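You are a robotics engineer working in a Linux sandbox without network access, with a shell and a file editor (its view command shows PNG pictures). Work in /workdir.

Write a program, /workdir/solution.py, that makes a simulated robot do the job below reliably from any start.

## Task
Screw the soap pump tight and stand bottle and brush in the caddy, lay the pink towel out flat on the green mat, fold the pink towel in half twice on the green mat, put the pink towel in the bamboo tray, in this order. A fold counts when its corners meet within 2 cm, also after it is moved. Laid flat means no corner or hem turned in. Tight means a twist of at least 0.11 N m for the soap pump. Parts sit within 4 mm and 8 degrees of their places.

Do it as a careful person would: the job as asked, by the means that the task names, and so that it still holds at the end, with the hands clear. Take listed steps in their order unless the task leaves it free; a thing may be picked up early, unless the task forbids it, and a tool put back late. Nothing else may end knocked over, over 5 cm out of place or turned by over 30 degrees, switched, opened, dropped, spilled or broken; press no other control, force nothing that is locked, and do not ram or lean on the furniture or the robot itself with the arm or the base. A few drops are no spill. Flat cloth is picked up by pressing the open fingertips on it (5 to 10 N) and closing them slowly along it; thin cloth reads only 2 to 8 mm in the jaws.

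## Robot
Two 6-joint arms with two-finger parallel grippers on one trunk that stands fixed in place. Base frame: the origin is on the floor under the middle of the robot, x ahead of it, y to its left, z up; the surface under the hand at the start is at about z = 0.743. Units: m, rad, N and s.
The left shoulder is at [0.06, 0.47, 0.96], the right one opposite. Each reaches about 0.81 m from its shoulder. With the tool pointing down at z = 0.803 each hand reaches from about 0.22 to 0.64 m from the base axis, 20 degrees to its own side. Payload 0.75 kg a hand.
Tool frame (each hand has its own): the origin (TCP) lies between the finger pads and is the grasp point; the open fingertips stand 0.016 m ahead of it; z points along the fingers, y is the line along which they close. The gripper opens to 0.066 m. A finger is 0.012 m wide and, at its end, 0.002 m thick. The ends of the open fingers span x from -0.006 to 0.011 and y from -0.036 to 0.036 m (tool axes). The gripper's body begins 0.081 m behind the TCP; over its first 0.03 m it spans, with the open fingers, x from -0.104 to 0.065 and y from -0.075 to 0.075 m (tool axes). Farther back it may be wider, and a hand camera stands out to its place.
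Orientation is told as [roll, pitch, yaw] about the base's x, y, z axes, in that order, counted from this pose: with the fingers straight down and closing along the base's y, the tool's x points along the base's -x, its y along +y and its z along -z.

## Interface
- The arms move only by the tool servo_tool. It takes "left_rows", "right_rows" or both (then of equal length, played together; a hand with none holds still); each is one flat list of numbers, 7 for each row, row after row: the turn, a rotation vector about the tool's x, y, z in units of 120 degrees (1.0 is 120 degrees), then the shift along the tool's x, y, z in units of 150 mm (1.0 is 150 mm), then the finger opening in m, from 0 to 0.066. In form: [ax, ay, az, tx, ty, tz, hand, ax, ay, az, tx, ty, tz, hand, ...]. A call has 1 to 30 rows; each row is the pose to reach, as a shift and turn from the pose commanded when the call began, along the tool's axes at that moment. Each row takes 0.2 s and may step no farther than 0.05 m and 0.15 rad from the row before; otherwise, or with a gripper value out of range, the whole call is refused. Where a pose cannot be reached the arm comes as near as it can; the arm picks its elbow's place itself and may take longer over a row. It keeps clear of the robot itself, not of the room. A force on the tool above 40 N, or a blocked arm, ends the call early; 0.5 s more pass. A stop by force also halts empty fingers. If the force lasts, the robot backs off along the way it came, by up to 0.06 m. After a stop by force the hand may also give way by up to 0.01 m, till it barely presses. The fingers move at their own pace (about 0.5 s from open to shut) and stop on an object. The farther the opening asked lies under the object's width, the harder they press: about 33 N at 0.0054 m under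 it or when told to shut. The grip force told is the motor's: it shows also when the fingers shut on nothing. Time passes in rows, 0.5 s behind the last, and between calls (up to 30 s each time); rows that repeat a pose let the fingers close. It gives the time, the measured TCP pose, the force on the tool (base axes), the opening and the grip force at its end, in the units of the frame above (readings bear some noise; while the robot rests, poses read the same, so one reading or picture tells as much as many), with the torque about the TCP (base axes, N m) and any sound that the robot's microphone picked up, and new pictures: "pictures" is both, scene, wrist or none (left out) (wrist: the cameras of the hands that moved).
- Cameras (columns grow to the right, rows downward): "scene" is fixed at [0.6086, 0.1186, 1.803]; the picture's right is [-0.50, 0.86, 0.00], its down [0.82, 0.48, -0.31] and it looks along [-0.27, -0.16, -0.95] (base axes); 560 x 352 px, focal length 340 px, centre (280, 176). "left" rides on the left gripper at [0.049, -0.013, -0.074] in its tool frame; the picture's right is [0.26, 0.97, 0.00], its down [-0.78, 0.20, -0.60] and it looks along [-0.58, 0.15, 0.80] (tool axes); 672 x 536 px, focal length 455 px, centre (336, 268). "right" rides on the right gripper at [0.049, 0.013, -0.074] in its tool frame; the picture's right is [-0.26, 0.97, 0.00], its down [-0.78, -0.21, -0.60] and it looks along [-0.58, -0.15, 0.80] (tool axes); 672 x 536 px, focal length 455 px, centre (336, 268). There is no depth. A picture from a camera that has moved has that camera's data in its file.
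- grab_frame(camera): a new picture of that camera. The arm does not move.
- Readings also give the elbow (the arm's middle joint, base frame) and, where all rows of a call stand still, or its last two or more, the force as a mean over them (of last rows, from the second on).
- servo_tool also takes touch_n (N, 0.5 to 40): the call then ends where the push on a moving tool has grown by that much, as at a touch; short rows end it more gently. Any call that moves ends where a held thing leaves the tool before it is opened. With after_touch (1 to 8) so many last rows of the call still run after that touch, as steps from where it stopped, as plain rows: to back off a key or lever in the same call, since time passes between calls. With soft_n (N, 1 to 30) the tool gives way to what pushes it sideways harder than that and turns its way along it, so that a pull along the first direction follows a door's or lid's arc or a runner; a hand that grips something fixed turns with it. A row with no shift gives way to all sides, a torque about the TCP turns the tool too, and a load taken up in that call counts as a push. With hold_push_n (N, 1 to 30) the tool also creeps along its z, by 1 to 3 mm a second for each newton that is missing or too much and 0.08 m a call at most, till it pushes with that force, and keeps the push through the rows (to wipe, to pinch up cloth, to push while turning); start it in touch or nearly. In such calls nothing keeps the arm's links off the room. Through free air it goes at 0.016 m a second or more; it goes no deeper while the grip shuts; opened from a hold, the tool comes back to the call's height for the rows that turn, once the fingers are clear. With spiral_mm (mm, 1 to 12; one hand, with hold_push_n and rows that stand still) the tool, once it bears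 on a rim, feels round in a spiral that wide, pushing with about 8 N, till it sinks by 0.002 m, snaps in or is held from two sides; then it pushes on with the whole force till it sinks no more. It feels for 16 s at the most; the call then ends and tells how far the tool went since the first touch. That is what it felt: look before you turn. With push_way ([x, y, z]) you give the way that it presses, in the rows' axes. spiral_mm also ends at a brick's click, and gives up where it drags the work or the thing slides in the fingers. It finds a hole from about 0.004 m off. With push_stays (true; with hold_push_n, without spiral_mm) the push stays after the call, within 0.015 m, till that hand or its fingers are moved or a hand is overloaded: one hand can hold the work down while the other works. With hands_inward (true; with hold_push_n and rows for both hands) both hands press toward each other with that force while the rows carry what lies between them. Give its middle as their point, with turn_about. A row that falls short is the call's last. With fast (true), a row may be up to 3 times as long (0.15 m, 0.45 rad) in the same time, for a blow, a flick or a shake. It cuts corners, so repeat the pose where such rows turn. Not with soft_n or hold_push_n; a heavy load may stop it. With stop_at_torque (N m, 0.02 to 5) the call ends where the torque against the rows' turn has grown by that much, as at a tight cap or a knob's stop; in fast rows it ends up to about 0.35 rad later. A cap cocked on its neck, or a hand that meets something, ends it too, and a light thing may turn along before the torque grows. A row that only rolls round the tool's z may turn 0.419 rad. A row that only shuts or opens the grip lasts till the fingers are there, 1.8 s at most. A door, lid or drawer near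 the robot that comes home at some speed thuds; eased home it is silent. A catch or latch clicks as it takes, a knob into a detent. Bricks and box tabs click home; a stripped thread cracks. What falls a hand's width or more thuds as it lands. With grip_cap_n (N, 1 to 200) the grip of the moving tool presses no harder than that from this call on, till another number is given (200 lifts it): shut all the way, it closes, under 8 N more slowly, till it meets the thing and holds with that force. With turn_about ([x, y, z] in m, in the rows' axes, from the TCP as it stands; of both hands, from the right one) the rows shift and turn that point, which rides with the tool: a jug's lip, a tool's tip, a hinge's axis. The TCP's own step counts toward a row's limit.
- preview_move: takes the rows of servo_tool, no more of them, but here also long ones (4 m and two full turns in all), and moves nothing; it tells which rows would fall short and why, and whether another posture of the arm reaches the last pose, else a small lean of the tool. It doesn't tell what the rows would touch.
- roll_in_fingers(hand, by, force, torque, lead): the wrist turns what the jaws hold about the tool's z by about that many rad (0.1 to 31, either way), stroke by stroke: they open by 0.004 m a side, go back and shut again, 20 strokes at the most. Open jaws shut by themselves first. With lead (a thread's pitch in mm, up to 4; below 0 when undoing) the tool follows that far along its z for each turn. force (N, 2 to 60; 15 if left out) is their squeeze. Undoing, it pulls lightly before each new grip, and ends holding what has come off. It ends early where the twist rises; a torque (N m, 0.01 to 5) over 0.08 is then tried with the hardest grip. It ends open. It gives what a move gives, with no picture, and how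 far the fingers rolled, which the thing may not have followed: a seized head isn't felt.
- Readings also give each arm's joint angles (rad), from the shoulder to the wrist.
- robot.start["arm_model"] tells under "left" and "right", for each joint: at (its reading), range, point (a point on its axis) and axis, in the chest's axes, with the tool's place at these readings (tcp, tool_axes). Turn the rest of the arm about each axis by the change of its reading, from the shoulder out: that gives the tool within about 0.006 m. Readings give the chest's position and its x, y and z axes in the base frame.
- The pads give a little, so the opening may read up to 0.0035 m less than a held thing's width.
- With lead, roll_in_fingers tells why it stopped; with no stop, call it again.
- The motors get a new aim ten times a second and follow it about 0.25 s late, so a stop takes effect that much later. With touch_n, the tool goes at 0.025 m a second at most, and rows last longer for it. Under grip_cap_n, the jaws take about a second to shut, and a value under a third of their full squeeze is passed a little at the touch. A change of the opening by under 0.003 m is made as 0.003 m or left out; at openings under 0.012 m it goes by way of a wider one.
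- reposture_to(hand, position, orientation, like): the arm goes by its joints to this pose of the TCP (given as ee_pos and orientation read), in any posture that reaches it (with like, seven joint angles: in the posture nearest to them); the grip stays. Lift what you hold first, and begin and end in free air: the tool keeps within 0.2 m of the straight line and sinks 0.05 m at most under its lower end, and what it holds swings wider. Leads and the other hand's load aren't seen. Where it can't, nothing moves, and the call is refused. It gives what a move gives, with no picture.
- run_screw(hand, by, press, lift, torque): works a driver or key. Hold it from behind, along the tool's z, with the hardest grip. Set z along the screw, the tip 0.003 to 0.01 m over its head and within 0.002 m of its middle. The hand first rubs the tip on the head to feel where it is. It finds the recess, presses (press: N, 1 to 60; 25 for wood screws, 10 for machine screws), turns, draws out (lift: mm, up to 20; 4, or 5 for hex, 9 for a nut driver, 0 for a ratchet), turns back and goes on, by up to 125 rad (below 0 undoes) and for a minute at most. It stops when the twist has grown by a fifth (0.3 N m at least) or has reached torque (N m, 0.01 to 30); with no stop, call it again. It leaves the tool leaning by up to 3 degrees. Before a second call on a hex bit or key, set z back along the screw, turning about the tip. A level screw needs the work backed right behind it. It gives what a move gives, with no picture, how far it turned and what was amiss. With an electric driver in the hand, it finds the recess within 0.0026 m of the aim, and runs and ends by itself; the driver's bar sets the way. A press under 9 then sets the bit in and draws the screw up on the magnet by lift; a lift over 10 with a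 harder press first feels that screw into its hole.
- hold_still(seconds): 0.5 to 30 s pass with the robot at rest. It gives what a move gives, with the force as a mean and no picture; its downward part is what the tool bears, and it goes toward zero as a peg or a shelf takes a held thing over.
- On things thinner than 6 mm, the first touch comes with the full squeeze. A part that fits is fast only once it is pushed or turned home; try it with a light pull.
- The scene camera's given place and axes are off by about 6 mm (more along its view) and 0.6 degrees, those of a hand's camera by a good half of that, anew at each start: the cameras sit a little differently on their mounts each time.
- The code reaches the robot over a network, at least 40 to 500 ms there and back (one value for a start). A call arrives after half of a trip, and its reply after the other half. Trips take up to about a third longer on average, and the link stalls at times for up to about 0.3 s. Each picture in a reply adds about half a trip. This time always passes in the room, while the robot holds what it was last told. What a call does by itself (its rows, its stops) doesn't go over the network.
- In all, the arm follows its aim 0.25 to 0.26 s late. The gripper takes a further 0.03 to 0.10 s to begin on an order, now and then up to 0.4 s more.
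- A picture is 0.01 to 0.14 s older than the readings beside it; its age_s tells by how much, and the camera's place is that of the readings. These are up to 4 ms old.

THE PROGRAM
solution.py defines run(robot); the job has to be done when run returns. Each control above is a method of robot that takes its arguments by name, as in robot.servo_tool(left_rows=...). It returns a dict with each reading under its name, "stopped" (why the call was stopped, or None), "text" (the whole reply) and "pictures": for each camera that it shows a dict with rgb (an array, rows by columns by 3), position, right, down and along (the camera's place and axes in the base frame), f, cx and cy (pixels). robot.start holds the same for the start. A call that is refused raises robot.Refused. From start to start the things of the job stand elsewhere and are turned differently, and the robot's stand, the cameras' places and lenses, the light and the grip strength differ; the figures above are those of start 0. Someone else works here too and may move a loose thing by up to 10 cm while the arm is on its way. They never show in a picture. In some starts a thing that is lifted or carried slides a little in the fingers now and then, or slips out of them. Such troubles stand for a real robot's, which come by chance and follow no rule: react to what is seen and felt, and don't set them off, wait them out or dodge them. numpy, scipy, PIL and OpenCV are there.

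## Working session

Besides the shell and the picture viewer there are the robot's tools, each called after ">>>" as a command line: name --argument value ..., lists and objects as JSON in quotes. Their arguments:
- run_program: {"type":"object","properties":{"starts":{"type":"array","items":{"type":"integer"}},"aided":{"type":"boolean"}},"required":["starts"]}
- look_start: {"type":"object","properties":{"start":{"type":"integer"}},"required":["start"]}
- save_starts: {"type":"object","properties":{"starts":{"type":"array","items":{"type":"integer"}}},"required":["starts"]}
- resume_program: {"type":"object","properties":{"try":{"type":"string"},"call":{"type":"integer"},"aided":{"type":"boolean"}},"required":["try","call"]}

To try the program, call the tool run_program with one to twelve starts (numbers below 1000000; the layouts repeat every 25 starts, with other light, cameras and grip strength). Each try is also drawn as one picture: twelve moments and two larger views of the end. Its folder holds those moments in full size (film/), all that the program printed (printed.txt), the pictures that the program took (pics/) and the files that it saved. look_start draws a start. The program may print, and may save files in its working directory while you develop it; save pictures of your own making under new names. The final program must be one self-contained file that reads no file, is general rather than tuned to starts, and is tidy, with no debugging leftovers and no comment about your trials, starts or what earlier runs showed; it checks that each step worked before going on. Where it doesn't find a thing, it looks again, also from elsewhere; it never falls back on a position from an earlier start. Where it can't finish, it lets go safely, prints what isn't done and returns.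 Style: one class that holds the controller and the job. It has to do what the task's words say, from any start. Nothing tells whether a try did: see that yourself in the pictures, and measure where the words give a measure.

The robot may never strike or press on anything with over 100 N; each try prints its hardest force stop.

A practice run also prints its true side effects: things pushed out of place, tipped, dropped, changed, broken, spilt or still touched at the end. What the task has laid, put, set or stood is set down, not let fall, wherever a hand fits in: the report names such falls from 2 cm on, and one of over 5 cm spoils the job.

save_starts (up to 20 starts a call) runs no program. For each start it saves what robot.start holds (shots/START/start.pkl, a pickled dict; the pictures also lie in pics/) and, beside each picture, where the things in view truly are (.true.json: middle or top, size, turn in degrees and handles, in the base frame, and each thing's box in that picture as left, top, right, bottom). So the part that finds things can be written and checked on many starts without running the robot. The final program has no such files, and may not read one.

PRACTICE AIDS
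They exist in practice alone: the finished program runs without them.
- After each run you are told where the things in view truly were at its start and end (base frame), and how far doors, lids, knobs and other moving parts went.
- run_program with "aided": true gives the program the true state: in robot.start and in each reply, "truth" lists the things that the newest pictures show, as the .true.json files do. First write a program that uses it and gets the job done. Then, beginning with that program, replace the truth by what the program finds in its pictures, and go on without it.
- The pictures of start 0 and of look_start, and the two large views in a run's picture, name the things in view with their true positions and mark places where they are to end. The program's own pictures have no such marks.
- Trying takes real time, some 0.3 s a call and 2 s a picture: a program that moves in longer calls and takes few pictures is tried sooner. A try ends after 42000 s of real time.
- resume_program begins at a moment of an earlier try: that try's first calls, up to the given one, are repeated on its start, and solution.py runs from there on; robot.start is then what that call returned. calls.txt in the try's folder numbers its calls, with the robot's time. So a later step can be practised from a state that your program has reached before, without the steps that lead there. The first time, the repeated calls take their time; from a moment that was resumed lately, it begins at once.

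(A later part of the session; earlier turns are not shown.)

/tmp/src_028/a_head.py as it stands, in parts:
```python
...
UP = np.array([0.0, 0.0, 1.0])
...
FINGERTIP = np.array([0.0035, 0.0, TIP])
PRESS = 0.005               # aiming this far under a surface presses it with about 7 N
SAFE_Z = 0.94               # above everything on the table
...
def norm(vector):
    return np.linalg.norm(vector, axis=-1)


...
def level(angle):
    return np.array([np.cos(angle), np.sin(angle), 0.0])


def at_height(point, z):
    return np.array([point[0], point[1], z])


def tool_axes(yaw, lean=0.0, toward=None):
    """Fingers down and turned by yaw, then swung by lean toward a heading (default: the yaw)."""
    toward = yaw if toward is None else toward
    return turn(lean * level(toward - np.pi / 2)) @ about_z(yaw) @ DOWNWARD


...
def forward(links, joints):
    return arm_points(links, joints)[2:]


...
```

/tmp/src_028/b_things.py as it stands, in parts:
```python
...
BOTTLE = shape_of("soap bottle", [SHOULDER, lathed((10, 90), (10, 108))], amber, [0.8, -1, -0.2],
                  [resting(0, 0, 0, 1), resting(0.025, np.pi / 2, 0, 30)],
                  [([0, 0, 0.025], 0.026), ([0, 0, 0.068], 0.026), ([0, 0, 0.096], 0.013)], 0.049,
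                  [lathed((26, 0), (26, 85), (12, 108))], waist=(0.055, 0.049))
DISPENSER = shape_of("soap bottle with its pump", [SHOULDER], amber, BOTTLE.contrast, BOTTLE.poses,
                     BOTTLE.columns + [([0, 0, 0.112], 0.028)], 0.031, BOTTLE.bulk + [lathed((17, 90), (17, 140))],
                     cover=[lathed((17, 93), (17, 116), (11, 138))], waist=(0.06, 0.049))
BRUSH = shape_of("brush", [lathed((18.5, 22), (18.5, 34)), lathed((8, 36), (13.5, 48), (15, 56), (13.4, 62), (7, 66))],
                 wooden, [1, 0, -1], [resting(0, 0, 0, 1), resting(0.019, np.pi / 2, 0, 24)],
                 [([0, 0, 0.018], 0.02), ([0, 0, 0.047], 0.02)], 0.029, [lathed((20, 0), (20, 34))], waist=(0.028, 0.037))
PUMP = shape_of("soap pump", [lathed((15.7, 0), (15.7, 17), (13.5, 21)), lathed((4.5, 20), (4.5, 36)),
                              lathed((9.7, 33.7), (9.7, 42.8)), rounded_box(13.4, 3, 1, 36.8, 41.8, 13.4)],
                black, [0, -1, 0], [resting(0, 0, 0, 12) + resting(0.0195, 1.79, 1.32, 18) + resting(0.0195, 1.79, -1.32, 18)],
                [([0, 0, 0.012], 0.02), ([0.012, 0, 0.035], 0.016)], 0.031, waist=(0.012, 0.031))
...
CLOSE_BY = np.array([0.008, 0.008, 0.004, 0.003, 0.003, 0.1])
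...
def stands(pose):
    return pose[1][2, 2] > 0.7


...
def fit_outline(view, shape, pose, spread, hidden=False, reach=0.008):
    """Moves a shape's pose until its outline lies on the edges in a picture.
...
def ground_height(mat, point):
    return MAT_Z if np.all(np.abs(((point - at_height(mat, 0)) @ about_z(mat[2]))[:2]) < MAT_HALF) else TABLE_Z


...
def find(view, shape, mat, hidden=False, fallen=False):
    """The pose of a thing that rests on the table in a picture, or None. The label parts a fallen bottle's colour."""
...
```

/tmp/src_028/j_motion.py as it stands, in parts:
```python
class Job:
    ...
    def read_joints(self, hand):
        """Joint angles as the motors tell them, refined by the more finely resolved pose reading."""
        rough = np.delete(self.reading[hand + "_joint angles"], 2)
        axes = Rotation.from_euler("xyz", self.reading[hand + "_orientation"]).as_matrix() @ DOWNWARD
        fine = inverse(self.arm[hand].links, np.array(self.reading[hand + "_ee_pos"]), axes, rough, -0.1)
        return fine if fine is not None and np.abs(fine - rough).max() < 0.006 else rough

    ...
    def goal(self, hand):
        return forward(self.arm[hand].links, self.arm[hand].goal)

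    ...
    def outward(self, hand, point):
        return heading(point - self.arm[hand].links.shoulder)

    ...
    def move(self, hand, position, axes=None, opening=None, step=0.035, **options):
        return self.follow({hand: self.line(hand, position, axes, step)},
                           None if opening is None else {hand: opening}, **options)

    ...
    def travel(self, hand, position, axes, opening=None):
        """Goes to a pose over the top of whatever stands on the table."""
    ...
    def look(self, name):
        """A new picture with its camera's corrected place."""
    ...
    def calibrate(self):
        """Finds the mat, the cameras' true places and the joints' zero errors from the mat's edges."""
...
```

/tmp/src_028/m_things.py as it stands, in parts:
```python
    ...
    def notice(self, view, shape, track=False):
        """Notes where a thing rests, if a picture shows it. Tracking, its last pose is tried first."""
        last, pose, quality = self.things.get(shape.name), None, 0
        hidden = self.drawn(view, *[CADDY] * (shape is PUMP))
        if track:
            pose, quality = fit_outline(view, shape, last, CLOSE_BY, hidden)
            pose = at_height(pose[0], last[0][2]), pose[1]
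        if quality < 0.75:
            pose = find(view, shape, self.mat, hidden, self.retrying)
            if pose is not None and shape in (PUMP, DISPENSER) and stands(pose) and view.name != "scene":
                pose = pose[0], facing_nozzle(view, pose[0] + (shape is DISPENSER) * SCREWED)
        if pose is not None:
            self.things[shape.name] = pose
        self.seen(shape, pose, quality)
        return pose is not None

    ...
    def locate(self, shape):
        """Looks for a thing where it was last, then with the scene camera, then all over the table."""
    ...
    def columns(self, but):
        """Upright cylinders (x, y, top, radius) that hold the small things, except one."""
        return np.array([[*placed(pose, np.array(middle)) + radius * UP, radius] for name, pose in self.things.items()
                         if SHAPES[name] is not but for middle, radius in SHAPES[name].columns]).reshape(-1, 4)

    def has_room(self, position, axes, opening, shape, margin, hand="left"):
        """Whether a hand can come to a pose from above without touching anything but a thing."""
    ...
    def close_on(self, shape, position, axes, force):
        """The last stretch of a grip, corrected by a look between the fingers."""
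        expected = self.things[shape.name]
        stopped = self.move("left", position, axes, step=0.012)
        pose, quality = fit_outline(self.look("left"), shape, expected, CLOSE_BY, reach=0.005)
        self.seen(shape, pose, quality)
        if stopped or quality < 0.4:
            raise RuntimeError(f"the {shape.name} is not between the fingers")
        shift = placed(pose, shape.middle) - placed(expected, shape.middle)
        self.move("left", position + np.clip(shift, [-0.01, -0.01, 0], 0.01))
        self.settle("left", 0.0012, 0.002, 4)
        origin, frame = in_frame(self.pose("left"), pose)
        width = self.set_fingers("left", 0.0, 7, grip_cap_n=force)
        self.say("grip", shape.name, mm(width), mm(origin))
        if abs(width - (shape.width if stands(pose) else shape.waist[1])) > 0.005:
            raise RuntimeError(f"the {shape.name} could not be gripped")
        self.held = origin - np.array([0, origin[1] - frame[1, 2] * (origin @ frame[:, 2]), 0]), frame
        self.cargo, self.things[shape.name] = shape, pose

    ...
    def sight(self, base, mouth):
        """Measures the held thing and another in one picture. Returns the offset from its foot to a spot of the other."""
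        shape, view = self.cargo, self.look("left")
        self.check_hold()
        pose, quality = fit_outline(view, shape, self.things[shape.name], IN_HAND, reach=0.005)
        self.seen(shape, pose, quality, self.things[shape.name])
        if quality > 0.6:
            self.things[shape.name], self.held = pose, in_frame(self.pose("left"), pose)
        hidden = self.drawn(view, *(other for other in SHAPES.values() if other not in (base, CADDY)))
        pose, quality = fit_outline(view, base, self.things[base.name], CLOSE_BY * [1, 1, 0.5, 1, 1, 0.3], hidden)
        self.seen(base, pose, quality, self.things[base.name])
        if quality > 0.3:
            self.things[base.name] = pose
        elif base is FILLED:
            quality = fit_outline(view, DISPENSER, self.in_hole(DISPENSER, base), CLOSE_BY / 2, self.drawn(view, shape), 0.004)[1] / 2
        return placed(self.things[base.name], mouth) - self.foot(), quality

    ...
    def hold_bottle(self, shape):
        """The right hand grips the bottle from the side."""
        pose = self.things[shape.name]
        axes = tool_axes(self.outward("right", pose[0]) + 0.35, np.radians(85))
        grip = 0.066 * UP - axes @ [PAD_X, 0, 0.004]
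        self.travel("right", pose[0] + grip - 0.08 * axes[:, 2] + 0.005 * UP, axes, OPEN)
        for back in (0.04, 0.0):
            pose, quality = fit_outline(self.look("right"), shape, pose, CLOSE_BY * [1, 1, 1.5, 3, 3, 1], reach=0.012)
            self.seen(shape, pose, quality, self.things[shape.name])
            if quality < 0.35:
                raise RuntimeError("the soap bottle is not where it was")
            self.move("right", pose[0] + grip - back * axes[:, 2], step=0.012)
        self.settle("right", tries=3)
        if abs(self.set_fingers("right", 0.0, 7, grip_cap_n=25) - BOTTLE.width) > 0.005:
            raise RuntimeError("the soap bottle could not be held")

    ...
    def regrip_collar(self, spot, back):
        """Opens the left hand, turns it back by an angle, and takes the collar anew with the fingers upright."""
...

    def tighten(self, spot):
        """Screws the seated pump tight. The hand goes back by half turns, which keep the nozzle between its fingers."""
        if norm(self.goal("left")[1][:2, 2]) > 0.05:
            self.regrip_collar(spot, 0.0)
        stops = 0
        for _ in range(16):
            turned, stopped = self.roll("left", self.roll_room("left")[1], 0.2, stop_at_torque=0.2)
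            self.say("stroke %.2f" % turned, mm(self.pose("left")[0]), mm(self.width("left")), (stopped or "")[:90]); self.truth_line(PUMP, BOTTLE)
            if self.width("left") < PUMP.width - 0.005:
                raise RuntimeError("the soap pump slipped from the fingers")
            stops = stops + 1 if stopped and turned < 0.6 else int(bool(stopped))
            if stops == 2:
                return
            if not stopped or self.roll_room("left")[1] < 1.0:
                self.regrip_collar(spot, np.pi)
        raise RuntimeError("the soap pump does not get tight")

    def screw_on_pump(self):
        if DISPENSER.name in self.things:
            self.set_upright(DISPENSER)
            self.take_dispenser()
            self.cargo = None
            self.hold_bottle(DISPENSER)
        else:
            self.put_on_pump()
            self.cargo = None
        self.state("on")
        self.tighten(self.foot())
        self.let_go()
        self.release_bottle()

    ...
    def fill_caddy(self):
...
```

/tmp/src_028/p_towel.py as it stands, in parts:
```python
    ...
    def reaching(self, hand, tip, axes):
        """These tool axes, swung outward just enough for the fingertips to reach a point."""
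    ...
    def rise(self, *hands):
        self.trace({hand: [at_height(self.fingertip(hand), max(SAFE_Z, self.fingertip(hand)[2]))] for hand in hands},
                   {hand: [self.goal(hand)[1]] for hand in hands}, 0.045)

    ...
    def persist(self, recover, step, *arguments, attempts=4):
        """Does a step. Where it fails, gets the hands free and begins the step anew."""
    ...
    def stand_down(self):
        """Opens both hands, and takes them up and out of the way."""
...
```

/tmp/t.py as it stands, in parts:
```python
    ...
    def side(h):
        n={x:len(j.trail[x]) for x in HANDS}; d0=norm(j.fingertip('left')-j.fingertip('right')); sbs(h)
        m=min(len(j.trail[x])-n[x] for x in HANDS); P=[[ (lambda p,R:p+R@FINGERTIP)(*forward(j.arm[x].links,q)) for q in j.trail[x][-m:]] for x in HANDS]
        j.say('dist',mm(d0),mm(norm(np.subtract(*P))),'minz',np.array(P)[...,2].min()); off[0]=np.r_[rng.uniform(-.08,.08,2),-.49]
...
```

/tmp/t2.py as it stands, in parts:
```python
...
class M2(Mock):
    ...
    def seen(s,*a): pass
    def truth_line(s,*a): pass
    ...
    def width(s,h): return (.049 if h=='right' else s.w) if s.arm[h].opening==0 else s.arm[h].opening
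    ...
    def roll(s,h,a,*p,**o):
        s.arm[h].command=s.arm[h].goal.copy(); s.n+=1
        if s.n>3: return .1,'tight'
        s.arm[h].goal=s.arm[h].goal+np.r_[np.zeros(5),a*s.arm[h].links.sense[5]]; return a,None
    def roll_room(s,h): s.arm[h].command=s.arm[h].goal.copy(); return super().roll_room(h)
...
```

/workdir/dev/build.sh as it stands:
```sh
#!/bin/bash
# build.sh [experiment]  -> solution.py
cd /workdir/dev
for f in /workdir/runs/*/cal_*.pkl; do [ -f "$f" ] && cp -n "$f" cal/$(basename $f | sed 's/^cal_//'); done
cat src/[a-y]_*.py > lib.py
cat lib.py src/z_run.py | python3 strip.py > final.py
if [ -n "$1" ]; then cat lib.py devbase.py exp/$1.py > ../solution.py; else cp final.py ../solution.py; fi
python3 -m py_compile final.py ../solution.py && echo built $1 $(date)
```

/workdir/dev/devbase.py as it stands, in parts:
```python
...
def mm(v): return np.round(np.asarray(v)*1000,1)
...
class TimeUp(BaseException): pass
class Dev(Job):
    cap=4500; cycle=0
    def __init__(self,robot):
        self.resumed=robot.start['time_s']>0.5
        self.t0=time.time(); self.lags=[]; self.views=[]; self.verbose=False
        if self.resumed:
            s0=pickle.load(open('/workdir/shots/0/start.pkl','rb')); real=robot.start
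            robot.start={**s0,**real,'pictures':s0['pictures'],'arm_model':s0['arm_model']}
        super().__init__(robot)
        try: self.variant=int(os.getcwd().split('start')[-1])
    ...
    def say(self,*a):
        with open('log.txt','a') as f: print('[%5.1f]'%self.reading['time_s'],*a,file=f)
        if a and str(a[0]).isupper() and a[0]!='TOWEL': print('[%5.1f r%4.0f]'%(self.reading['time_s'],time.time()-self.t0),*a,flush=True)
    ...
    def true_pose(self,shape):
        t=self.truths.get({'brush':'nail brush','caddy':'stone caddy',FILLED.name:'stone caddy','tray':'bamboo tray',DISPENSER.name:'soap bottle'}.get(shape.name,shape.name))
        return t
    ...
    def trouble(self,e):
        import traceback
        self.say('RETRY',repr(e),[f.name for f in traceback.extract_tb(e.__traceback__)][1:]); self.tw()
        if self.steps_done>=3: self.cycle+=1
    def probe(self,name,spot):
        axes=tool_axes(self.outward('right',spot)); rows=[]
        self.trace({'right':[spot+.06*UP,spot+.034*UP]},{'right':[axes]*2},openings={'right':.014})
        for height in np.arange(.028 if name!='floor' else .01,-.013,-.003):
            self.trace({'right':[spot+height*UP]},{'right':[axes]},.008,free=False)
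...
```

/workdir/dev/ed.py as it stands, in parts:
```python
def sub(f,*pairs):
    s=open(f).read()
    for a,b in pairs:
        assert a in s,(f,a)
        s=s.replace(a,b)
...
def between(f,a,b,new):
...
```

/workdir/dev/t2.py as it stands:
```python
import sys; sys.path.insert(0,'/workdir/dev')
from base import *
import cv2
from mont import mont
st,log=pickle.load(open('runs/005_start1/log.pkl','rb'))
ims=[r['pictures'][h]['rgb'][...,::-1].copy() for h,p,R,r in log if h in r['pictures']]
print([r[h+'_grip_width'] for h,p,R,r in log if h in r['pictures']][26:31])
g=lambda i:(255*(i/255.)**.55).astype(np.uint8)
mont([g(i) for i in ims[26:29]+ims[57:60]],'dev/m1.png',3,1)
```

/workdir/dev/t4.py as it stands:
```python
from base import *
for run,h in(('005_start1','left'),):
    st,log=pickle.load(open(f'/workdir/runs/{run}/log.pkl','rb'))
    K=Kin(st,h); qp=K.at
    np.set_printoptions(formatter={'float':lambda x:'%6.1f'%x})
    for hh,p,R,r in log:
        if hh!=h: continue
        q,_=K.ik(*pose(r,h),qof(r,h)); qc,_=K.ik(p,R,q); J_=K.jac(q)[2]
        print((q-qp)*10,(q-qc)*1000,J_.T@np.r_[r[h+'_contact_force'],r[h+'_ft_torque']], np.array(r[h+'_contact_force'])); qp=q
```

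View /workdir/dev/m1.png

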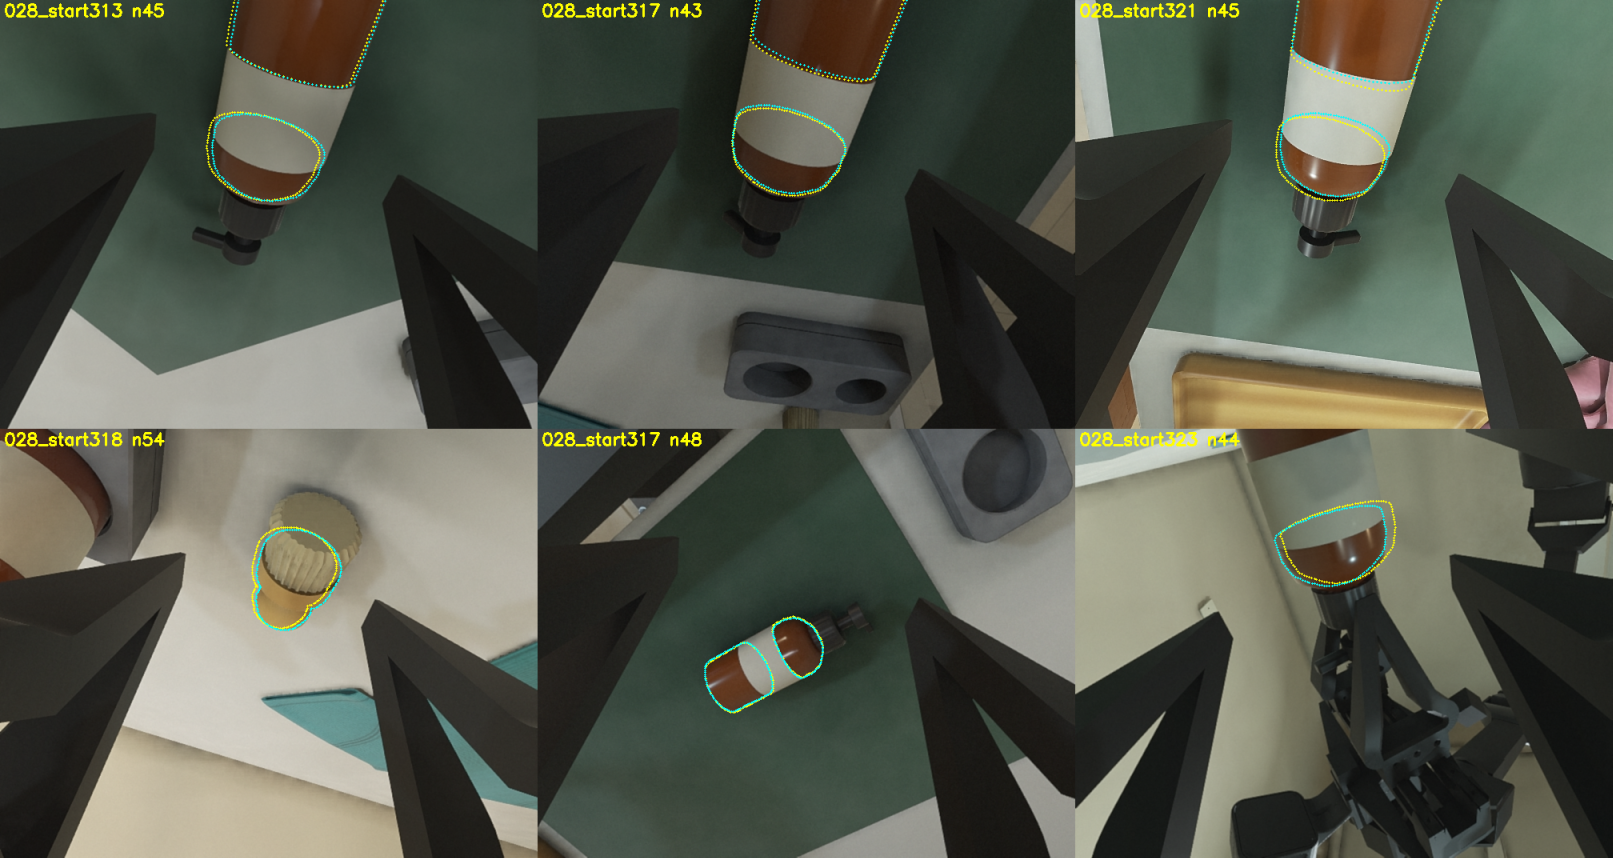

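```bash
cd /workdir/runs; cat /tmp/n2.py | head -30; grep -n -E "sunk|settled|true|RETRY|see soap|grip" 028_start320/log.txt | sed -n '10,75p' | cut -c1-200
```

```text
import re,glob,ast,numpy as np
for r in sorted(glob.glob('/workdir/runs/0[12]*')):
    try: L=open(r+'/log.txt').read().split('\n')
    except: continue
    out=[]
    for i,l in enumerate(L):
        if 'settled' in l and i+1<len(L) and "pump'" in L[i+1] and 'ottle' in L[i+1]:
            g=re.findall(r"\('[^']*', (\[[^]]*\]), ([-\d.]+), (\d+)\)",L[i+1])
            p,b=[np.array(ast.literal_eval(x[0]),float) for x in g]; a=np.radians(float(g[0][1])-90)
            n=np.array([np.cos(a),np.sin(a)]); e=(p-b)[:2]-5.5*n
            s=[x for x in L[i:i+8] if 'sunk' in x]
            if int(g[0][2])<=2 and s: out.append('e(%.1f,%.1f) yaw %s z%d sunk %s'%(*e,g[0][1],p[2]-b[2],s[0].split('sunk')[1]))
    if out: print(r[-12:],' ; '.join(out))
15:[ 77.9]   see soap pump [390.6, 418.0, 759.4] tilt 103 err [0.5, 2.8, 0.4] q 0.00 
16:[ 82.3]   see soap pump [389.7, 418.2, 759.4] tilt 103 err [-0.3, 3.0, 0.4] q 0.99 
17:[ 83.5]   see soap pump [389.8, 418.5, 759.4] tilt 103 err [-0.2, 3.3, 0.4] q 0.98 
18:[ 86.5]   see soap pump [390.1, 418.5, 760.2] tilt 103 err [0.1, 3.3, 1.2] q 0.93 
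19:[ 92.7] grip soap pump 30.8 [14.7 -0.3  3.6]
20:[105.0]   see soap pump [342.5, 182.6, 762.5] tilt 103 err [2.7, 1.4, 0.5] q 0.00 
21:[110.5]   see soap pump [340.7, 183.8, 763.3] tilt 103 err [0.9, 2.5, 1.3] q 0.94 
22:[116.0] grip soap pump 31.2 [13.7  0.5 13.8]
23:[131.0]   see soap pump [447.5, 110.6, 743.0] tilt 0 err [2.1, 2.5, 0.5] q 0.00 
24:[136.4]   see soap pump [446.3, 110.9, 743.0] tilt 0 err [0.9, 2.9, 0.5] q 0.99 
25:[137.7]   see soap pump [446.5, 110.7, 743.0] tilt 0 err [1.0, 2.7, 0.5] q 0.99 
26:[140.6]   see soap pump [446.4, 111.0, 744.9] tilt 0 err [1.0, 3.1, 2.4] q 1.00 
27:[147.7] grip soap pump 31.2 [-1.4 -0.5 19.5]
28:[154.9]   see soap bottle [309.3, 28.0, 745.7] tilt 0 err [2.4, 4.2, 2.7] q 0.66 moved [-0.7, -2.0, 2.7]
29:[156.7]   see soap bottle [308.1, 26.4, 745.1] tilt 0 err [1.2, 2.6, 2.1] q 0.65 moved [-1.9, -3.6, 2.1]
30:[167.7]   see soap pump [306.1, 33.9, 872.9] tilt 0 err [1.7, 2.8, 2.4] q 0.97 moved [0.0, -0.5, 0.4]
31:[167.7]   see soap bottle [310.4, 27.7, 742.9] tilt 0 err [3.5, 2.8, -0.1] q 0.91 moved [0.4, -2.3, -0.1]
32:[169.1]   see soap pump [309.4, 28.0, 867.1] tilt 0 err [2.0, 3.0, 2.6] q 0.99 moved [-0.2, 0.1, 0.2]
33:[169.1]   see soap bottle [310.3, 28.3, 742.6] tilt 0 err [3.4, 3.4, -0.4] q 0.88 moved [-0.1, 0.6, -0.3]
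34:[176.0] settled [0.8 1.3 0.3]
35:[176.0]   true (' pump', [313, 25, 875], 57.0, 1) ('ottle', [307, 26, 797], 31.0, 0) F [-1.5, 1.3, -3.2] T [0.25, 0.17, -0.02]
36:[178.4]   see soap pump [310.9, 28.5, 853.8] tilt 1 err [1.3, 2.8, 2.3] q 1.00 moved [0.0, -0.0, 0.1]
37:[178.4]   see soap bottle [311.0, 27.7, 741.9] tilt 0 err [4.1, 1.8, -1.1] q 0.84 moved [0.7, -0.6, -0.7]
38:[178.4] sunk [-1.3  0.5 -3.9]
39:[178.4]   true (' pump', [314, 23, 873], 57.0, 0) ('ottle', [307, 26, 797], 31.0, 0) F [3.2, -1.1, 14.9] T [0.3, 0.36, -0.06]
40:[180.0]   see soap pump [309.2, 30.7, 862.0] tilt 1 err [1.9, 3.5, 2.5] q 0.97 moved [-0.1, -0.0, 0.1]
41:[180.0]   see soap bottle [311.1, 28.1, 741.5] tilt 0 err [4.2, 2.2, -1.5] q 0.87 moved [0.1, 0.4, -0.4]
42:[186.8] settled [-0.  -1.3  2.4]
43:[186.8]   true (' pump', [313, 22, 875], 57.0, 1) ('ottle', [307, 26, 797], 31.0, 0) F [-3.7, 5.1, 1.1] T [0.14, 0.05, 0.05]
44:[189.3]   see soap pump [311.2, 27.8, 853.6] tilt 0 err [0.7, 2.8, 3.1] q 0.89 moved [0.1, -0.1, 0.7]
45:[189.3]   see soap bottle [311.0, 28.5, 741.1] tilt 0 err [4.1, 2.7, -1.9] q 0.84 moved [-0.1, 0.5, -0.3]
46:[189.3] sunk [-1.6  2.  -4.4]
47:[189.3]   true (' pump', [315, 22, 871], 56.0, 4) ('ottle', [307, 26, 797], 31.0, 0) F [5.3, -8.0, 14.7] T [0.28, 0.31, -0.06]
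48:[191.1]   see soap pump [308.5, 32.9, 863.0] tilt 1 err [1.2, 2.7, 3.4] q 0.93 moved [0.0, 0.0, -0.0]
49:[191.1]   see soap bottle [311.5, 28.0, 740.9] tilt 0 err [4.6, 2.1, -2.1] q 0.84 moved [0.5, -0.5, -0.2]
50:[194.3] settled [-0.4  0.1 -2.6]
51:[194.3]   true (' pump', [312, 24, 869], 56.0, 4) ('ottle', [307, 26, 797], 31.0, 0) F [4.8, -10.8, 1.7] T [0.14, 0.07, -0.04]
52:[199.1]   see soap pump [310.8, 28.6, 846.8] tilt 1 err [2.1, 2.7, 2.4] q 0.99 moved [0.5, -0.0, -0.8]
53:[199.1]   see soap bottle [313.3, 28.5, 740.4] tilt 0 err [4.4, 2.6, -2.6] q 0.86 moved [1.8, 0.5, -0.5]
54:[199.1] sunk [1.  1.1 1.6]
55:[199.1]   true (' pump', [313, 23, 866], 55.0, 0) ('ottle', [309, 26, 797], 31.0, 0) F [1.2, -0.8, 19.6] T [0.72, 0.09, -0.02]
56:[200.8]   see soap pump [309.6, 29.7, 858.5] tilt 0 err [1.1, 3.5, 1.0] q 0.98 moved [-0.1, -0.0, -0.2]
57:[200.8]   see soap bottle [310.5, 30.6, 740.6] tilt 0 err [3.6, 2.7, -4.4] q 0.87 moved [-2.8, 2.1, 0.2]
58:[207.8] settled [ 0.6 -0.2  0.2]
59:[207.8]   true (' pump', [314, 25, 873], 54.0, 0) ('ottle', [306, 27, 797], 31.0, 0) F [-3.8, 6.0, -0.3] T [-0.19, -0.11, -0.01]
60:[210.3]   see soap pump [311.4, 29.0, 853.6] tilt 1 err [1.7, 2.2, 3.2] q 0.96 moved [-0.2, -0.0, 0.3]
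61:[210.3]   see soap bottle [310.5, 29.0, 740.4] tilt 0 err [4.6, 2.1, -2.6] q 0.84 moved [0.0, -1.6, -0.2]
62:[210.3] sunk [-2.3  1.2 -5.2]
63:[210.3]   true (' pump', [314, 23, 872], 55.0, 0) ('ottle', [306, 27, 797], 31.0, 0) F [4.7, -7.0, 16.0] T [0.42, 0.28, 0.01]
64:[211.9]   see soap pump [310.0, 30.3, 860.5] tilt 0 err [2.5, 3.1, 2.0] q 0.95 moved [0.1, -0.0, -0.0]
65:[211.9]   see soap bottle [311.0, 29.5, 740.0] tilt 0 err [5.1, 2.6, -3.0] q 0.84 moved [0.6, 0.5, -0.4]
66:[218.8] settled [ 3.3 -0.4  0.9]
67:[218.8]   true (' pump', [317, 25, 873], 55.0, 1) ('ottle', [306, 27, 797], 31.0, 0) F [8.9, -12.2, 9.4] T [0.08, 0.16, -0.03]
68:[221.2]   see soap pump [313.6, 31.1, 853.8] tilt 1 err [1.7, 3.3, 2.4] q 0.98 moved [0.1, 0.0, 0.0]
69:[221.2]   see soap bottle [310.3, 28.8, 740.1] tilt 0 err [4.4, 2.0, -2.9] q 0.83 moved [-0.8, -0.6, 0.1]
70:[221.2] sunk [-4.7 -1.  -5.7]
71:[221.2]   true (' pump', [316, 25, 873], 55.0, 0) ('ottle', [306, 27, 797], 31.0, 0) F [8.8, -9.1, 17.9] T [0.25, 0.21, 0.03]
72:[222.9]   see soap pump [306.5, 27.3, 860.8] tilt 0 err [0.9, 3.2, 2.3] q 0.97 moved [-0.1, 0.0, 0.1]
73:[222.9]   see soap bottle [310.2, 29.4, 739.9] tilt 0 err [4.3, 2.5, -3.1] q 0.88 moved [-0.1, 0.6, -0.2]
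74:[225.2] settled [ 0.1  0.4 -0.7]
75:[225.2]   true (' pump', [311, 24, 868], 55.0, 1) ('ottle', [306, 27, 797], 31.0, 0) F [-5.5, 10.5, 1.5] T [0.33, 0.1, -0.02]
76:[229.9]   see soap pump [308.7, 29.4, 846.7] tilt 1 err [2.0, 2.5, 2.3] q 0.99 moved [0.2, -0.0, -0.1]
77:[229.9]   see soap bottle [311.3, 29.1, 739.6] tilt 0 err [4.4, 2.3, -3.4] q 0.86 moved [1.1, -0.3, -0.3]
78:[229.9] sunk [1.3 1.  0.9]
79:[229.9]   true (' pump', [311, 24, 866], 54.0, 0) ('ottle', [307, 27, 797], 31.0, 0) F [1.7, -3.9, 22.9] T [0.63, 0.17, -0.04]
80:[229.9] RETRY RuntimeError('the soap pump does not go into its place') ['screw_on_pump', 'screw_on_pump', 'put_on_pump', 'seat']
```

```bash
cd /workdir/runs; python3 - <<'E'
import glob,re
for f in sorted(glob.glob('02[78]_start*/log.txt')):
    L=open(f).read().split('\n'); out=[]
    for i,l in enumerate(L):
        if 'sunk' in l and i+1<len(L) and "' pump'" in L[i+1]:
            s=[float(x) for x in re.findall(r'-?\d+\.?\d*',l.split('sunk')[1])]
            t=[[int(x) for x in m.split(',')] for m in re.findall(r"', \[([^\]]*)\]",L[i+1])]
            out.append('%.1f/%d'%(s[2],69-(t[0][2]-t[1][2])+6))
    print(f[:12],out)
E
```

```text
027_start213 ['-1.6/0', '-3.6/2', '-1.9/5', '-0.2/11', '-0.4/11', '0.9/8', '-2.3/1', '-3.5/3', '3.7/6', '23.1/27']
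027_start214 []
027_start215 ['2.0/5', '24.2/28']
027_start216 ['2.9/5', '25.4/28']
027_start217 ['-2.7/2', '-0.9/5', '-0.8/5', '-0.5/5', '4.0/6', '24.1/28']
027_start218 ['4.4/6', '23.4/28']
027_start219 []
027_start220 ['-3.5/1', '-0.3/5', '-3.8/5', '-3.8/5', '-3.4/5', '-3.6/5', '-3.5/3', '-2.4/5', '2.3/6', '24.0/28']
027_start221 ['5.0/6', '24.3/28']
027_start222 ['-2.3/0', '-2.7/0', '3.6/6', '25.2/28']
027_start223 ['-2.0/0', '4.2/6', '22.4/28']
027_start224 ['-3.4/2', '3.3/6', '23.1/28']
028_start312 ['3.8/6', '24.4/28']
028_start313 ['5.5/6']
028_start314 ['3.8/6', '24.4/28']
028_start315 ['1.5/6', '5.0/6', '24.2/28']
028_start316 ['6.4/6', '25.4/27']
028_start317 ['4.8/6']
028_start318 ['5.1/6', '23.3/28']
028_start319 ['4.7/6', '-3.0/5', '-0.9/5', '0.8/6', '-1.5/4', '0.5/6', '-0.4/5', '23.4/28']
028_start320 ['-3.9/-1', '-4.4/1', '1.6/6', '-5.2/0', '-5.7/-1', '0.9/6', '3.4/6', '23.8/28']
028_start321 ['4.7/6']
028_start322 ['4.0/6', '25.4/28']
028_start323 ['5.1/6']
```

```bash
cd /workdir/dev; cat ed.py; cat > /tmp/e1.py <<'E'
import sys; sys.path.insert(0,'/workdir/dev')
from ed import *
f='src/m_things.py'
sub(f,
("""        if quality < 0.75:
            pose = find(""","""        if quality < (0.4 if track and not stands(last) and shape is not PUMP else 0.75):
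            pose = find("""),
("""        if stopped or quality < 0.4:
            raise RuntimeError(f"the {shape.name} is not between the fingers")
        shift""","""        if stopped or (quality < 0.4 and stands(expected)):
            raise RuntimeError(f"the {shape.name} is not between the fingers")
        if quality < 0.4:
            pose = expected
        shift"""),
("""        pose, quality = fit_outline(view, base, self.things[base.name], CLOSE_BY * [1, 1, 0.5, 1, 1, 0.3], hidden)
""","""        origin, axes = self.things[base.name]
        origin = at_height(origin, max(origin[2], ground_height(self.mat, origin) - 0.0007))
        pose, quality = fit_outline(view, base, (origin, axes), CLOSE_BY * [1, 1, 0.5, 1, 1, 0.3], hidden)
"""),
('''        """The right hand grips the bottle from the side."""''','''        """The right hand grips the bottle from the side. It looks for it, unless the left hand holds it by its pump."""'''),
("""            pose, quality = fit_outline(self.look("right"), shape, pose, CLOSE_BY * [1, 1, 1.5, 3, 3, 1], reach=0.012)
            self.seen(shape, pose, quality, self.things[shape.name])
            if quality < 0.35:
                raise RuntimeError("the soap bottle is not where it was")
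""","""            if shape is BOTTLE:
                pose, quality = fit_outline(self.look("right"), shape, pose, CLOSE_BY * [1, 1, 1.5, 3, 3, 1], reach=0.012)
                self.seen(shape, pose, quality, self.things[shape.name])
                if quality < 0.35:
                    raise RuntimeError("the soap bottle is not where it was")
"""))
between(f,"    def tighten(self, spot):","    def screw_on_pump(self):",'''    def twist(self):
        """The torque with which the pump resists being turned on."""
        if self.width("left") < PUMP.width - 0.005:
            raise RuntimeError("the soap pump slipped from the fingers")
        axes = forward(self.arm["left"].links, self.read_joints("left"))[1]
        self.say("twist %.2f" % (-axes[:, 2] @ self.reading["left_ft_torque"]), mm(self.pose("left")[0]), mm(self.width("left")), "room %.2f" % self.roll_room("left")[1], (self.reading["stopped"] or "")[:70]); self.truth_line(PUMP, BOTTLE)
        return -axes[:, 2] @ self.reading["left_ft_torque"]

    def tighten(self, spot):
        """Screws the seated pump tight: in long strokes while it runs freely, then in small steps until it resists.

        The hand goes back by half turns, which keep the nozzle between its fingers."""
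        if norm(self.goal("left")[1][:2, 2]) > 0.05:
            self.regrip_collar(spot, 0.0)
        free_steps = 0
        for _ in range(50):
            if self.roll_room("left")[1] < 0.15 + 0.5 * (free_steps > 0):
                self.regrip_collar(spot, np.pi)
                free_steps = min(free_steps, 0)
            if free_steps > 0:
                stopped = self.roll("left", self.roll_room("left")[1] - 0.6, 0.2, stop_at_torque=0.12)[1]
                free_steps = -3 if stopped else 0
            else:
                self.roll("left", 0.15)
            twist = self.twist()
            if twist > TIGHT:
                return
            free_steps += twist < TIGHT / 2
        raise RuntimeError("the soap pump does not get tight")

''')
sub('src/a_head.py',("PRESS = 0.005 ","TIGHT = 0.21                # N m on the wrist: the twist that is asked for, and the joint's own friction\nPRESS = 0.005 "))
E
python3 /tmp/e1.py; grep -n "roll(" src/*.py; cat /tmp/t2.py | head -70
```

```text
def sub(f,*pairs):
    s=open(f).read()
    for a,b in pairs:
        assert a in s,(f,a)
        s=s.replace(a,b)
    open(f,'w').write(s)
def between(f,a,b,new):
    s=open(f).read(); i=s.index(a); k=s.index(b,i+1) if b else len(s)
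    open(f,'w').write(s[:i]+new+s[k:])
src/a_head.py:249:        normal = unit(np.roll(border, -3, 0) - np.roll(border, 3, 0))[::5, ::-1] * [-1, 1]
src/a_head.py:268:    planes = np.cross(corners, np.roll(corners, -1, 0))
src/c_cloth.py:125:        sharp = fall - (np.roll(fall, 5, 1) + np.roll(fall, -5, 1)) / 2 > 0.016
src/j_motion.py:240:    def roll(self, hand, angle, pace=0.38, **options):
src/m_things.py:379:        self.roll("left", -back)
src/m_things.py:408:                stopped = self.roll("left", self.roll_room("left")[1] - 0.6, 0.2, stop_at_torque=0.12)[1]
src/m_things.py:411:                self.roll("left", 0.15)
import sys,json,glob,time,traceback; sys.path.insert(0,'/workdir/dev')
from mock import *
lib.fit_outline=lambda v,s,p,*a,**k:(p,1)
class M2(Mock):
    def notice(s,v,sh,track=0):
        if sh is PUMP and s.things[PUMP.name][1][2,2]>.9: s.things[PUMP.name]=(at_height(s.things[PUMP.name][0],MAT_Z),about_z(heading(s.things[PUMP.name][1][:,0])))
        return True
    def seen(s,*a): pass
    def truth_line(s,*a): pass
    def pose(s,h): return s.goal(h)
    def width(s,h): return (.049 if h=='right' else s.w) if s.arm[h].opening==0 else s.arm[h].opening
    def close_on(s,sh,*a): s.w=sh.width; s.o.append('%s %d/%d'%(sh.name[-4:],np.degrees(np.arccos(-a[1][2,2])),np.degrees(s.spin('left')))); return super().close_on(sh,*a)
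    def drawn(s,*a): return False
    def resync(s,h): pass
    def recover(s): pass
    def trouble(s,e): raise e
    def roll(s,h,a,*p,**o):
        s.arm[h].command=s.arm[h].goal.copy(); s.n+=1
        if s.n>3: return .1,'tight'
        s.arm[h].goal=s.arm[h].goal+np.r_[np.zeros(5),a*s.arm[h].links.sense[5]]; return a,None
    def roll_room(s,h): s.arm[h].command=s.arm[h].goal.copy(); return super().roll_room(h)
for st in range(25):
    T={t['name']:t for t in json.load(open(glob.glob(f'/workdir/shots/{st}/pics/*scene*.true.json')[0]))['things']}
    if any(n not in T for n in('soap pump','soap bottle','nail brush','stone caddy')): continue
    j=M2((*T['green mat']['top'][:2],0)); j.loud=st==int(sys.argv[1]); t0=time.time(); j.reading={'right_contact_force':0}; j.o=[]; j.n=0
    P=lambda n:at_height(T[n]['centre'],.74)
    R=about_z(np.radians(T['soap pump']['yaw']-49))@about_y(1.79)@about_z(1.32)
    j.things={'caddy':(P('stone caddy'),about_z(np.radians(T['stone caddy']['yaw']+90))),'soap bottle':(P('soap bottle'),np.eye(3)),'brush':(P('nail brush'),np.eye(3)),'soap pump':(at_height(np.array(T['soap pump']['centre'])-R@[.0055,0,.0215],.7595),R)}
    try:
        j.fill_caddy()
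        print(st,'ok t=%.0f cpu %.1f'%(j.t,time.time()-t0),j.o,'maxstep %.2f'%np.abs(np.diff(j.trail['left'],axis=0)).max())
    except Failure as e:
        print(st,'FAIL',e,[f.name for f in traceback.extract_tb(e.__traceback__)],j.o)
```

```bash
cd /workdir/dev; cat > exp/all2.py <<'E'
class P(Dev):
    pushed=False; twists=0
    def topple(self,shape,h):
        self.pushed=True; self.locate(shape); foot=self.things[shape.name][0]; cols=self.columns(shape); opts=[]
        for a in np.radians(np.arange(0,360,20)+self.variant*7):
            w=level(a); land=foot+.07*w; start=foot-.05*w+h*UP; end=foot+.02*w+h*UP
            try: axes=self.reaching('left',end,self.reaching('left',start,tool_axes(self.outward('left',foot))))
            except RuntimeError: continue
            if all(self.has_room(p-axes@FINGERTIP,axes,.01,shape,.005) for p in (start,end)) and .3<land[0]<.62 and land[1]<.45:
                opts.append((min(.07,(norm(cols[:,:2]-land[:2])-cols[:,3]).min())+.001*np.sin(a*3+self.variant),start,end,axes))
        if not opts: self.say('NOPUSH'); return
        _,start,end,axes=max(opts,key=lambda o:o[0])
        self.travel('left',start-axes@FINGERTIP,axes,.014); self.move('left',end-axes@FINGERTIP,step=.01); self.rise('left'); self.robot.hold_still(seconds=1.5)
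        self.look('scene'); self.say('TOPPLED',self.true_pose(shape) and [self.true_pose(shape)[k] for k in ('centre','tilt','yaw')])
        raise RuntimeError('toppled')
    def twist(self):
        t=super().twist(); self.twists+=1
        if self.variant%6==3 and self.twists==4: raise RuntimeError('interrupted')
        return t
    def stand_in_caddy(self,shape,caddy):
        if not self.pushed and self.variant%6==1: self.topple(DISPENSER,.1)
        if not self.pushed and self.variant%6==2 and shape is BRUSH: self.topple(BRUSH,.048)
        super().stand_in_caddy(shape,caddy); self.say('IN',shape.name)
    def put_towel_away(self):
        super().put_towel_away(); self.say('SUCCESS'); raise RuntimeError('again')
def run(robot):
    j=P(robot); j.cap=9000
    try:
        j.calibrate()
        try: j.fill_caddy(); j.say('FILLED')
        except RuntimeError as e: j.say('FAILED',e); j.stand_down()
        j.steps_done=3
        j.persist(j.drop_towel,j.put_towel_away,attempts=10)
    except TimeUp: j.say('TIMEUP')
E
sed -i "s/    def roll_room(s,h): s.arm/    def twist(s): return .3*(s.n>3)\n    def roll_room(s,h): s.arm/" /tmp/t2.py; grep -n "roll\|t2" /tmp/t4.py | head; ./build.sh all2 && python3 /tmp/t2.py 99 | cut -c1-150
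```

```text
3:exec(open('/tmp/t2.py').read().split('for st in range')[0])
built all2 Fri Jan 1 06:53:03 UTC 2027
0 ok t=214 cpu 0.4 ['ttle 0/0', 'pump 0/18', 'pump 38/0', 'pump 0/76', 'pump 0/10', 'rush 19/-131'] maxstep 3.14
1 ok t=222 cpu 0.3 ['ttle 7/0', 'pump 0/165', 'pump 38/0', 'pump 0/76', 'pump 0/15', 'rush 7/-16'] maxstep 3.14
2 ok t=212 cpu 0.3 ['ttle 0/0', 'pump 0/-71', 'pump 38/0', 'pump 0/76', 'pump 0/21', 'rush 11/-84'] maxstep 3.14
3 ok t=222 cpu 0.4 ['ttle 4/0', 'pump 0/-126', 'pump 38/0', 'pump 0/76', 'pump 0/13', 'rush 15/-141'] maxstep 3.14
4 ok t=213 cpu 0.3 ['ttle 0/0', 'pump 0/-76', 'pump 38/0', 'pump 0/76', 'pump 0/26', 'rush 11/0'] maxstep 3.14
5 ok t=210 cpu 0.3 ['ttle 0/0', 'pump 0/37', 'pump 38/0', 'pump 0/76', 'pump 0/14', 'rush 7/0'] maxstep 3.14
6 ok t=244 cpu 0.4 ['ttle 0/0', 'pump 0/2', 'pump 0/36', 'pump 38/0', 'pump 0/76', 'pump 0/16', 'rush 7/0'] maxstep 3.14
7 ok t=216 cpu 0.3 ['ttle 0/0', 'pump 0/-108', 'pump 38/0', 'pump 0/76', 'pump 0/12', 'rush 7/0'] maxstep 3.14
8 ok t=215 cpu 0.8 ['ttle 0/0', 'pump 11/49', 'pump 38/0', 'pump 0/76', 'pump 0/15', 'rush 7/-100'] maxstep 3.14
9 ok t=215 cpu 0.3 ['ttle 0/0', 'pump 0/93', 'pump 38/0', 'pump 0/76', 'pump 0/15', 'rush 7/0'] maxstep 3.14
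10 ok t=211 cpu 0.7 ['ttle 7/0', 'pump 0/-49', 'pump 38/0', 'pump 0/76', 'pump 0/18', 'rush 7/0'] maxstep 3.14
11 ok t=213 cpu 0.3 ['ttle 0/0', 'pump 0/-105', 'pump 38/0', 'pump 0/76', 'pump 0/22', 'rush 7/0'] maxstep 3.14
12 ok t=215 cpu 0.3 ['ttle 7/0', 'pump 0/47', 'pump 38/0', 'pump 0/76', 'pump 0/16', 'rush 7/0'] maxstep 3.14
13 ok t=217 cpu 0.3 ['ttle 0/0', 'pump 0/-152', 'pump 38/0', 'pump 0/76', 'pump 0/17', 'rush 7/0'] maxstep 3.14
14 ok t=214 cpu 0.3 ['ttle 27/0', 'pump 0/-93', 'pump 38/0', 'pump 0/76', 'pump 0/14', 'rush 7/-17'] maxstep 3.14
15 ok t=213 cpu 0.3 ['ttle 0/0', 'pump 0/28', 'pump 38/0', 'pump 0/76', 'pump 0/16', 'rush 7/-124'] maxstep 3.14
16 ok t=217 cpu 0.4 ['ttle 0/0', 'pump 0/-64', 'pump 38/0', 'pump 0/76', 'pump 0/21', 'rush 15/0'] maxstep 3.14
17 ok t=208 cpu 0.3 ['ttle 0/0', 'pump 0/7', 'pump 38/0', 'pump 0/76', 'pump 0/9', 'rush 7/17'] maxstep 3.14
18 ok t=213 cpu 0.4 ['ttle 24/0', 'pump 0/-91', 'pump 38/0', 'pump 0/76', 'pump 0/19', 'rush 11/-35'] maxstep 3.14
19 ok t=220 cpu 0.4 ['ttle 0/0', 'pump 11/53', 'pump 38/0', 'pump 0/76', 'pump 0/12', 'rush 11/-126'] maxstep 3.14
20 ok t=211 cpu 0.3 ['ttle 0/0', 'pump 0/-48', 'pump 38/0', 'pump 0/76', 'pump 0/13', 'rush 7/0'] maxstep 3.14
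21 ok t=209 cpu 0.4 ['ttle 0/0', 'pump 0/-59', 'pump 38/0', 'pump 0/76', 'pump 0/11', 'rush 11/-53'] maxstep 3.14
22 ok t=212 cpu 0.3 ['ttle 0/0', 'pump 0/9', 'pump 38/0', 'pump 0/76', 'pump 0/15', 'rush 7/0'] maxstep 3.14
23 ok t=225 cpu 0.8 ['ttle 0/0', 'pump 0/127', 'pump 38/0', 'pump 0/76', 'pump 0/16', 'rush 11/-126'] maxstep 3.14
24 ok t=218 cpu 0.3 ['ttle 0/0', 'pump 7/-169', 'pump 38/0', 'pump 0/76', 'pump 0/20', 'rush 7/0'] maxstep 3.14/workdir/dev/mock.py:26: RuntimeWarning: invalid value encountered in arccos
  P,R=s.goal(h); s.say(h,len(p)-1,'tip',mm(P+R@FINGERTIP),'lean %.0f'%np.degrees(np.arccos(-R[2,2])),'q',p[-1],'maxstep %.2f'%np.abs(np.diff(p,axis=0)).max())
```

```bash
cd /workdir/dev; python3 - <<'E'
import sys; sys.path.insert(0,'.')
from ed import *
sub('devbase.py',("        if self.steps_done>=3: self.cycle+=1\n","        if self.steps_done>=3: self.cycle+=1\n        if not isinstance(e,RuntimeError):\n            self.bugs+=1; self.say('BUG',traceback.format_exc()[-700:])\n            if self.bugs>1: raise TimeUp()\n"),("    cap=4500; cycle=0","    cap=4500; cycle=0; bugs=0"))
E
./build.sh all2 && python3 /tmp/t3.py 99 2>&1 | cut -c1-150 | tail -8; rm -rf /tmp/src_029; cp -r src /tmp/src_029; python3 -c "import ast;ast.parse(open('/workdir/solution.py').read())"; python3 -m pyflakes /workdir/solution.py 2>&1 | head
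```

```text
built all2 Fri Jan 1 06:53:26 UTC 2027
4 138 maxstep [np.float64(0.22), np.float64(0.22)]
5 137 maxstep [np.float64(0.24), np.float64(0.22)]
6 137 maxstep [np.float64(0.18), np.float64(0.22)]
7 137 maxstep [np.float64(0.21), np.float64(0.21)]
8 138 maxstep [np.float64(0.19), np.float64(0.26)]
9 137 maxstep [np.float64(0.24), np.float64(0.21)]
10 138 maxstep [np.float64(0.18), np.float64(0.21)]
11 the left hand cannot reach [0.327 0.219 0.743] ['<module>', 'fold_across', 'edge_grip', 'pinch_axes']
python3.13: No module named pyflakes
```

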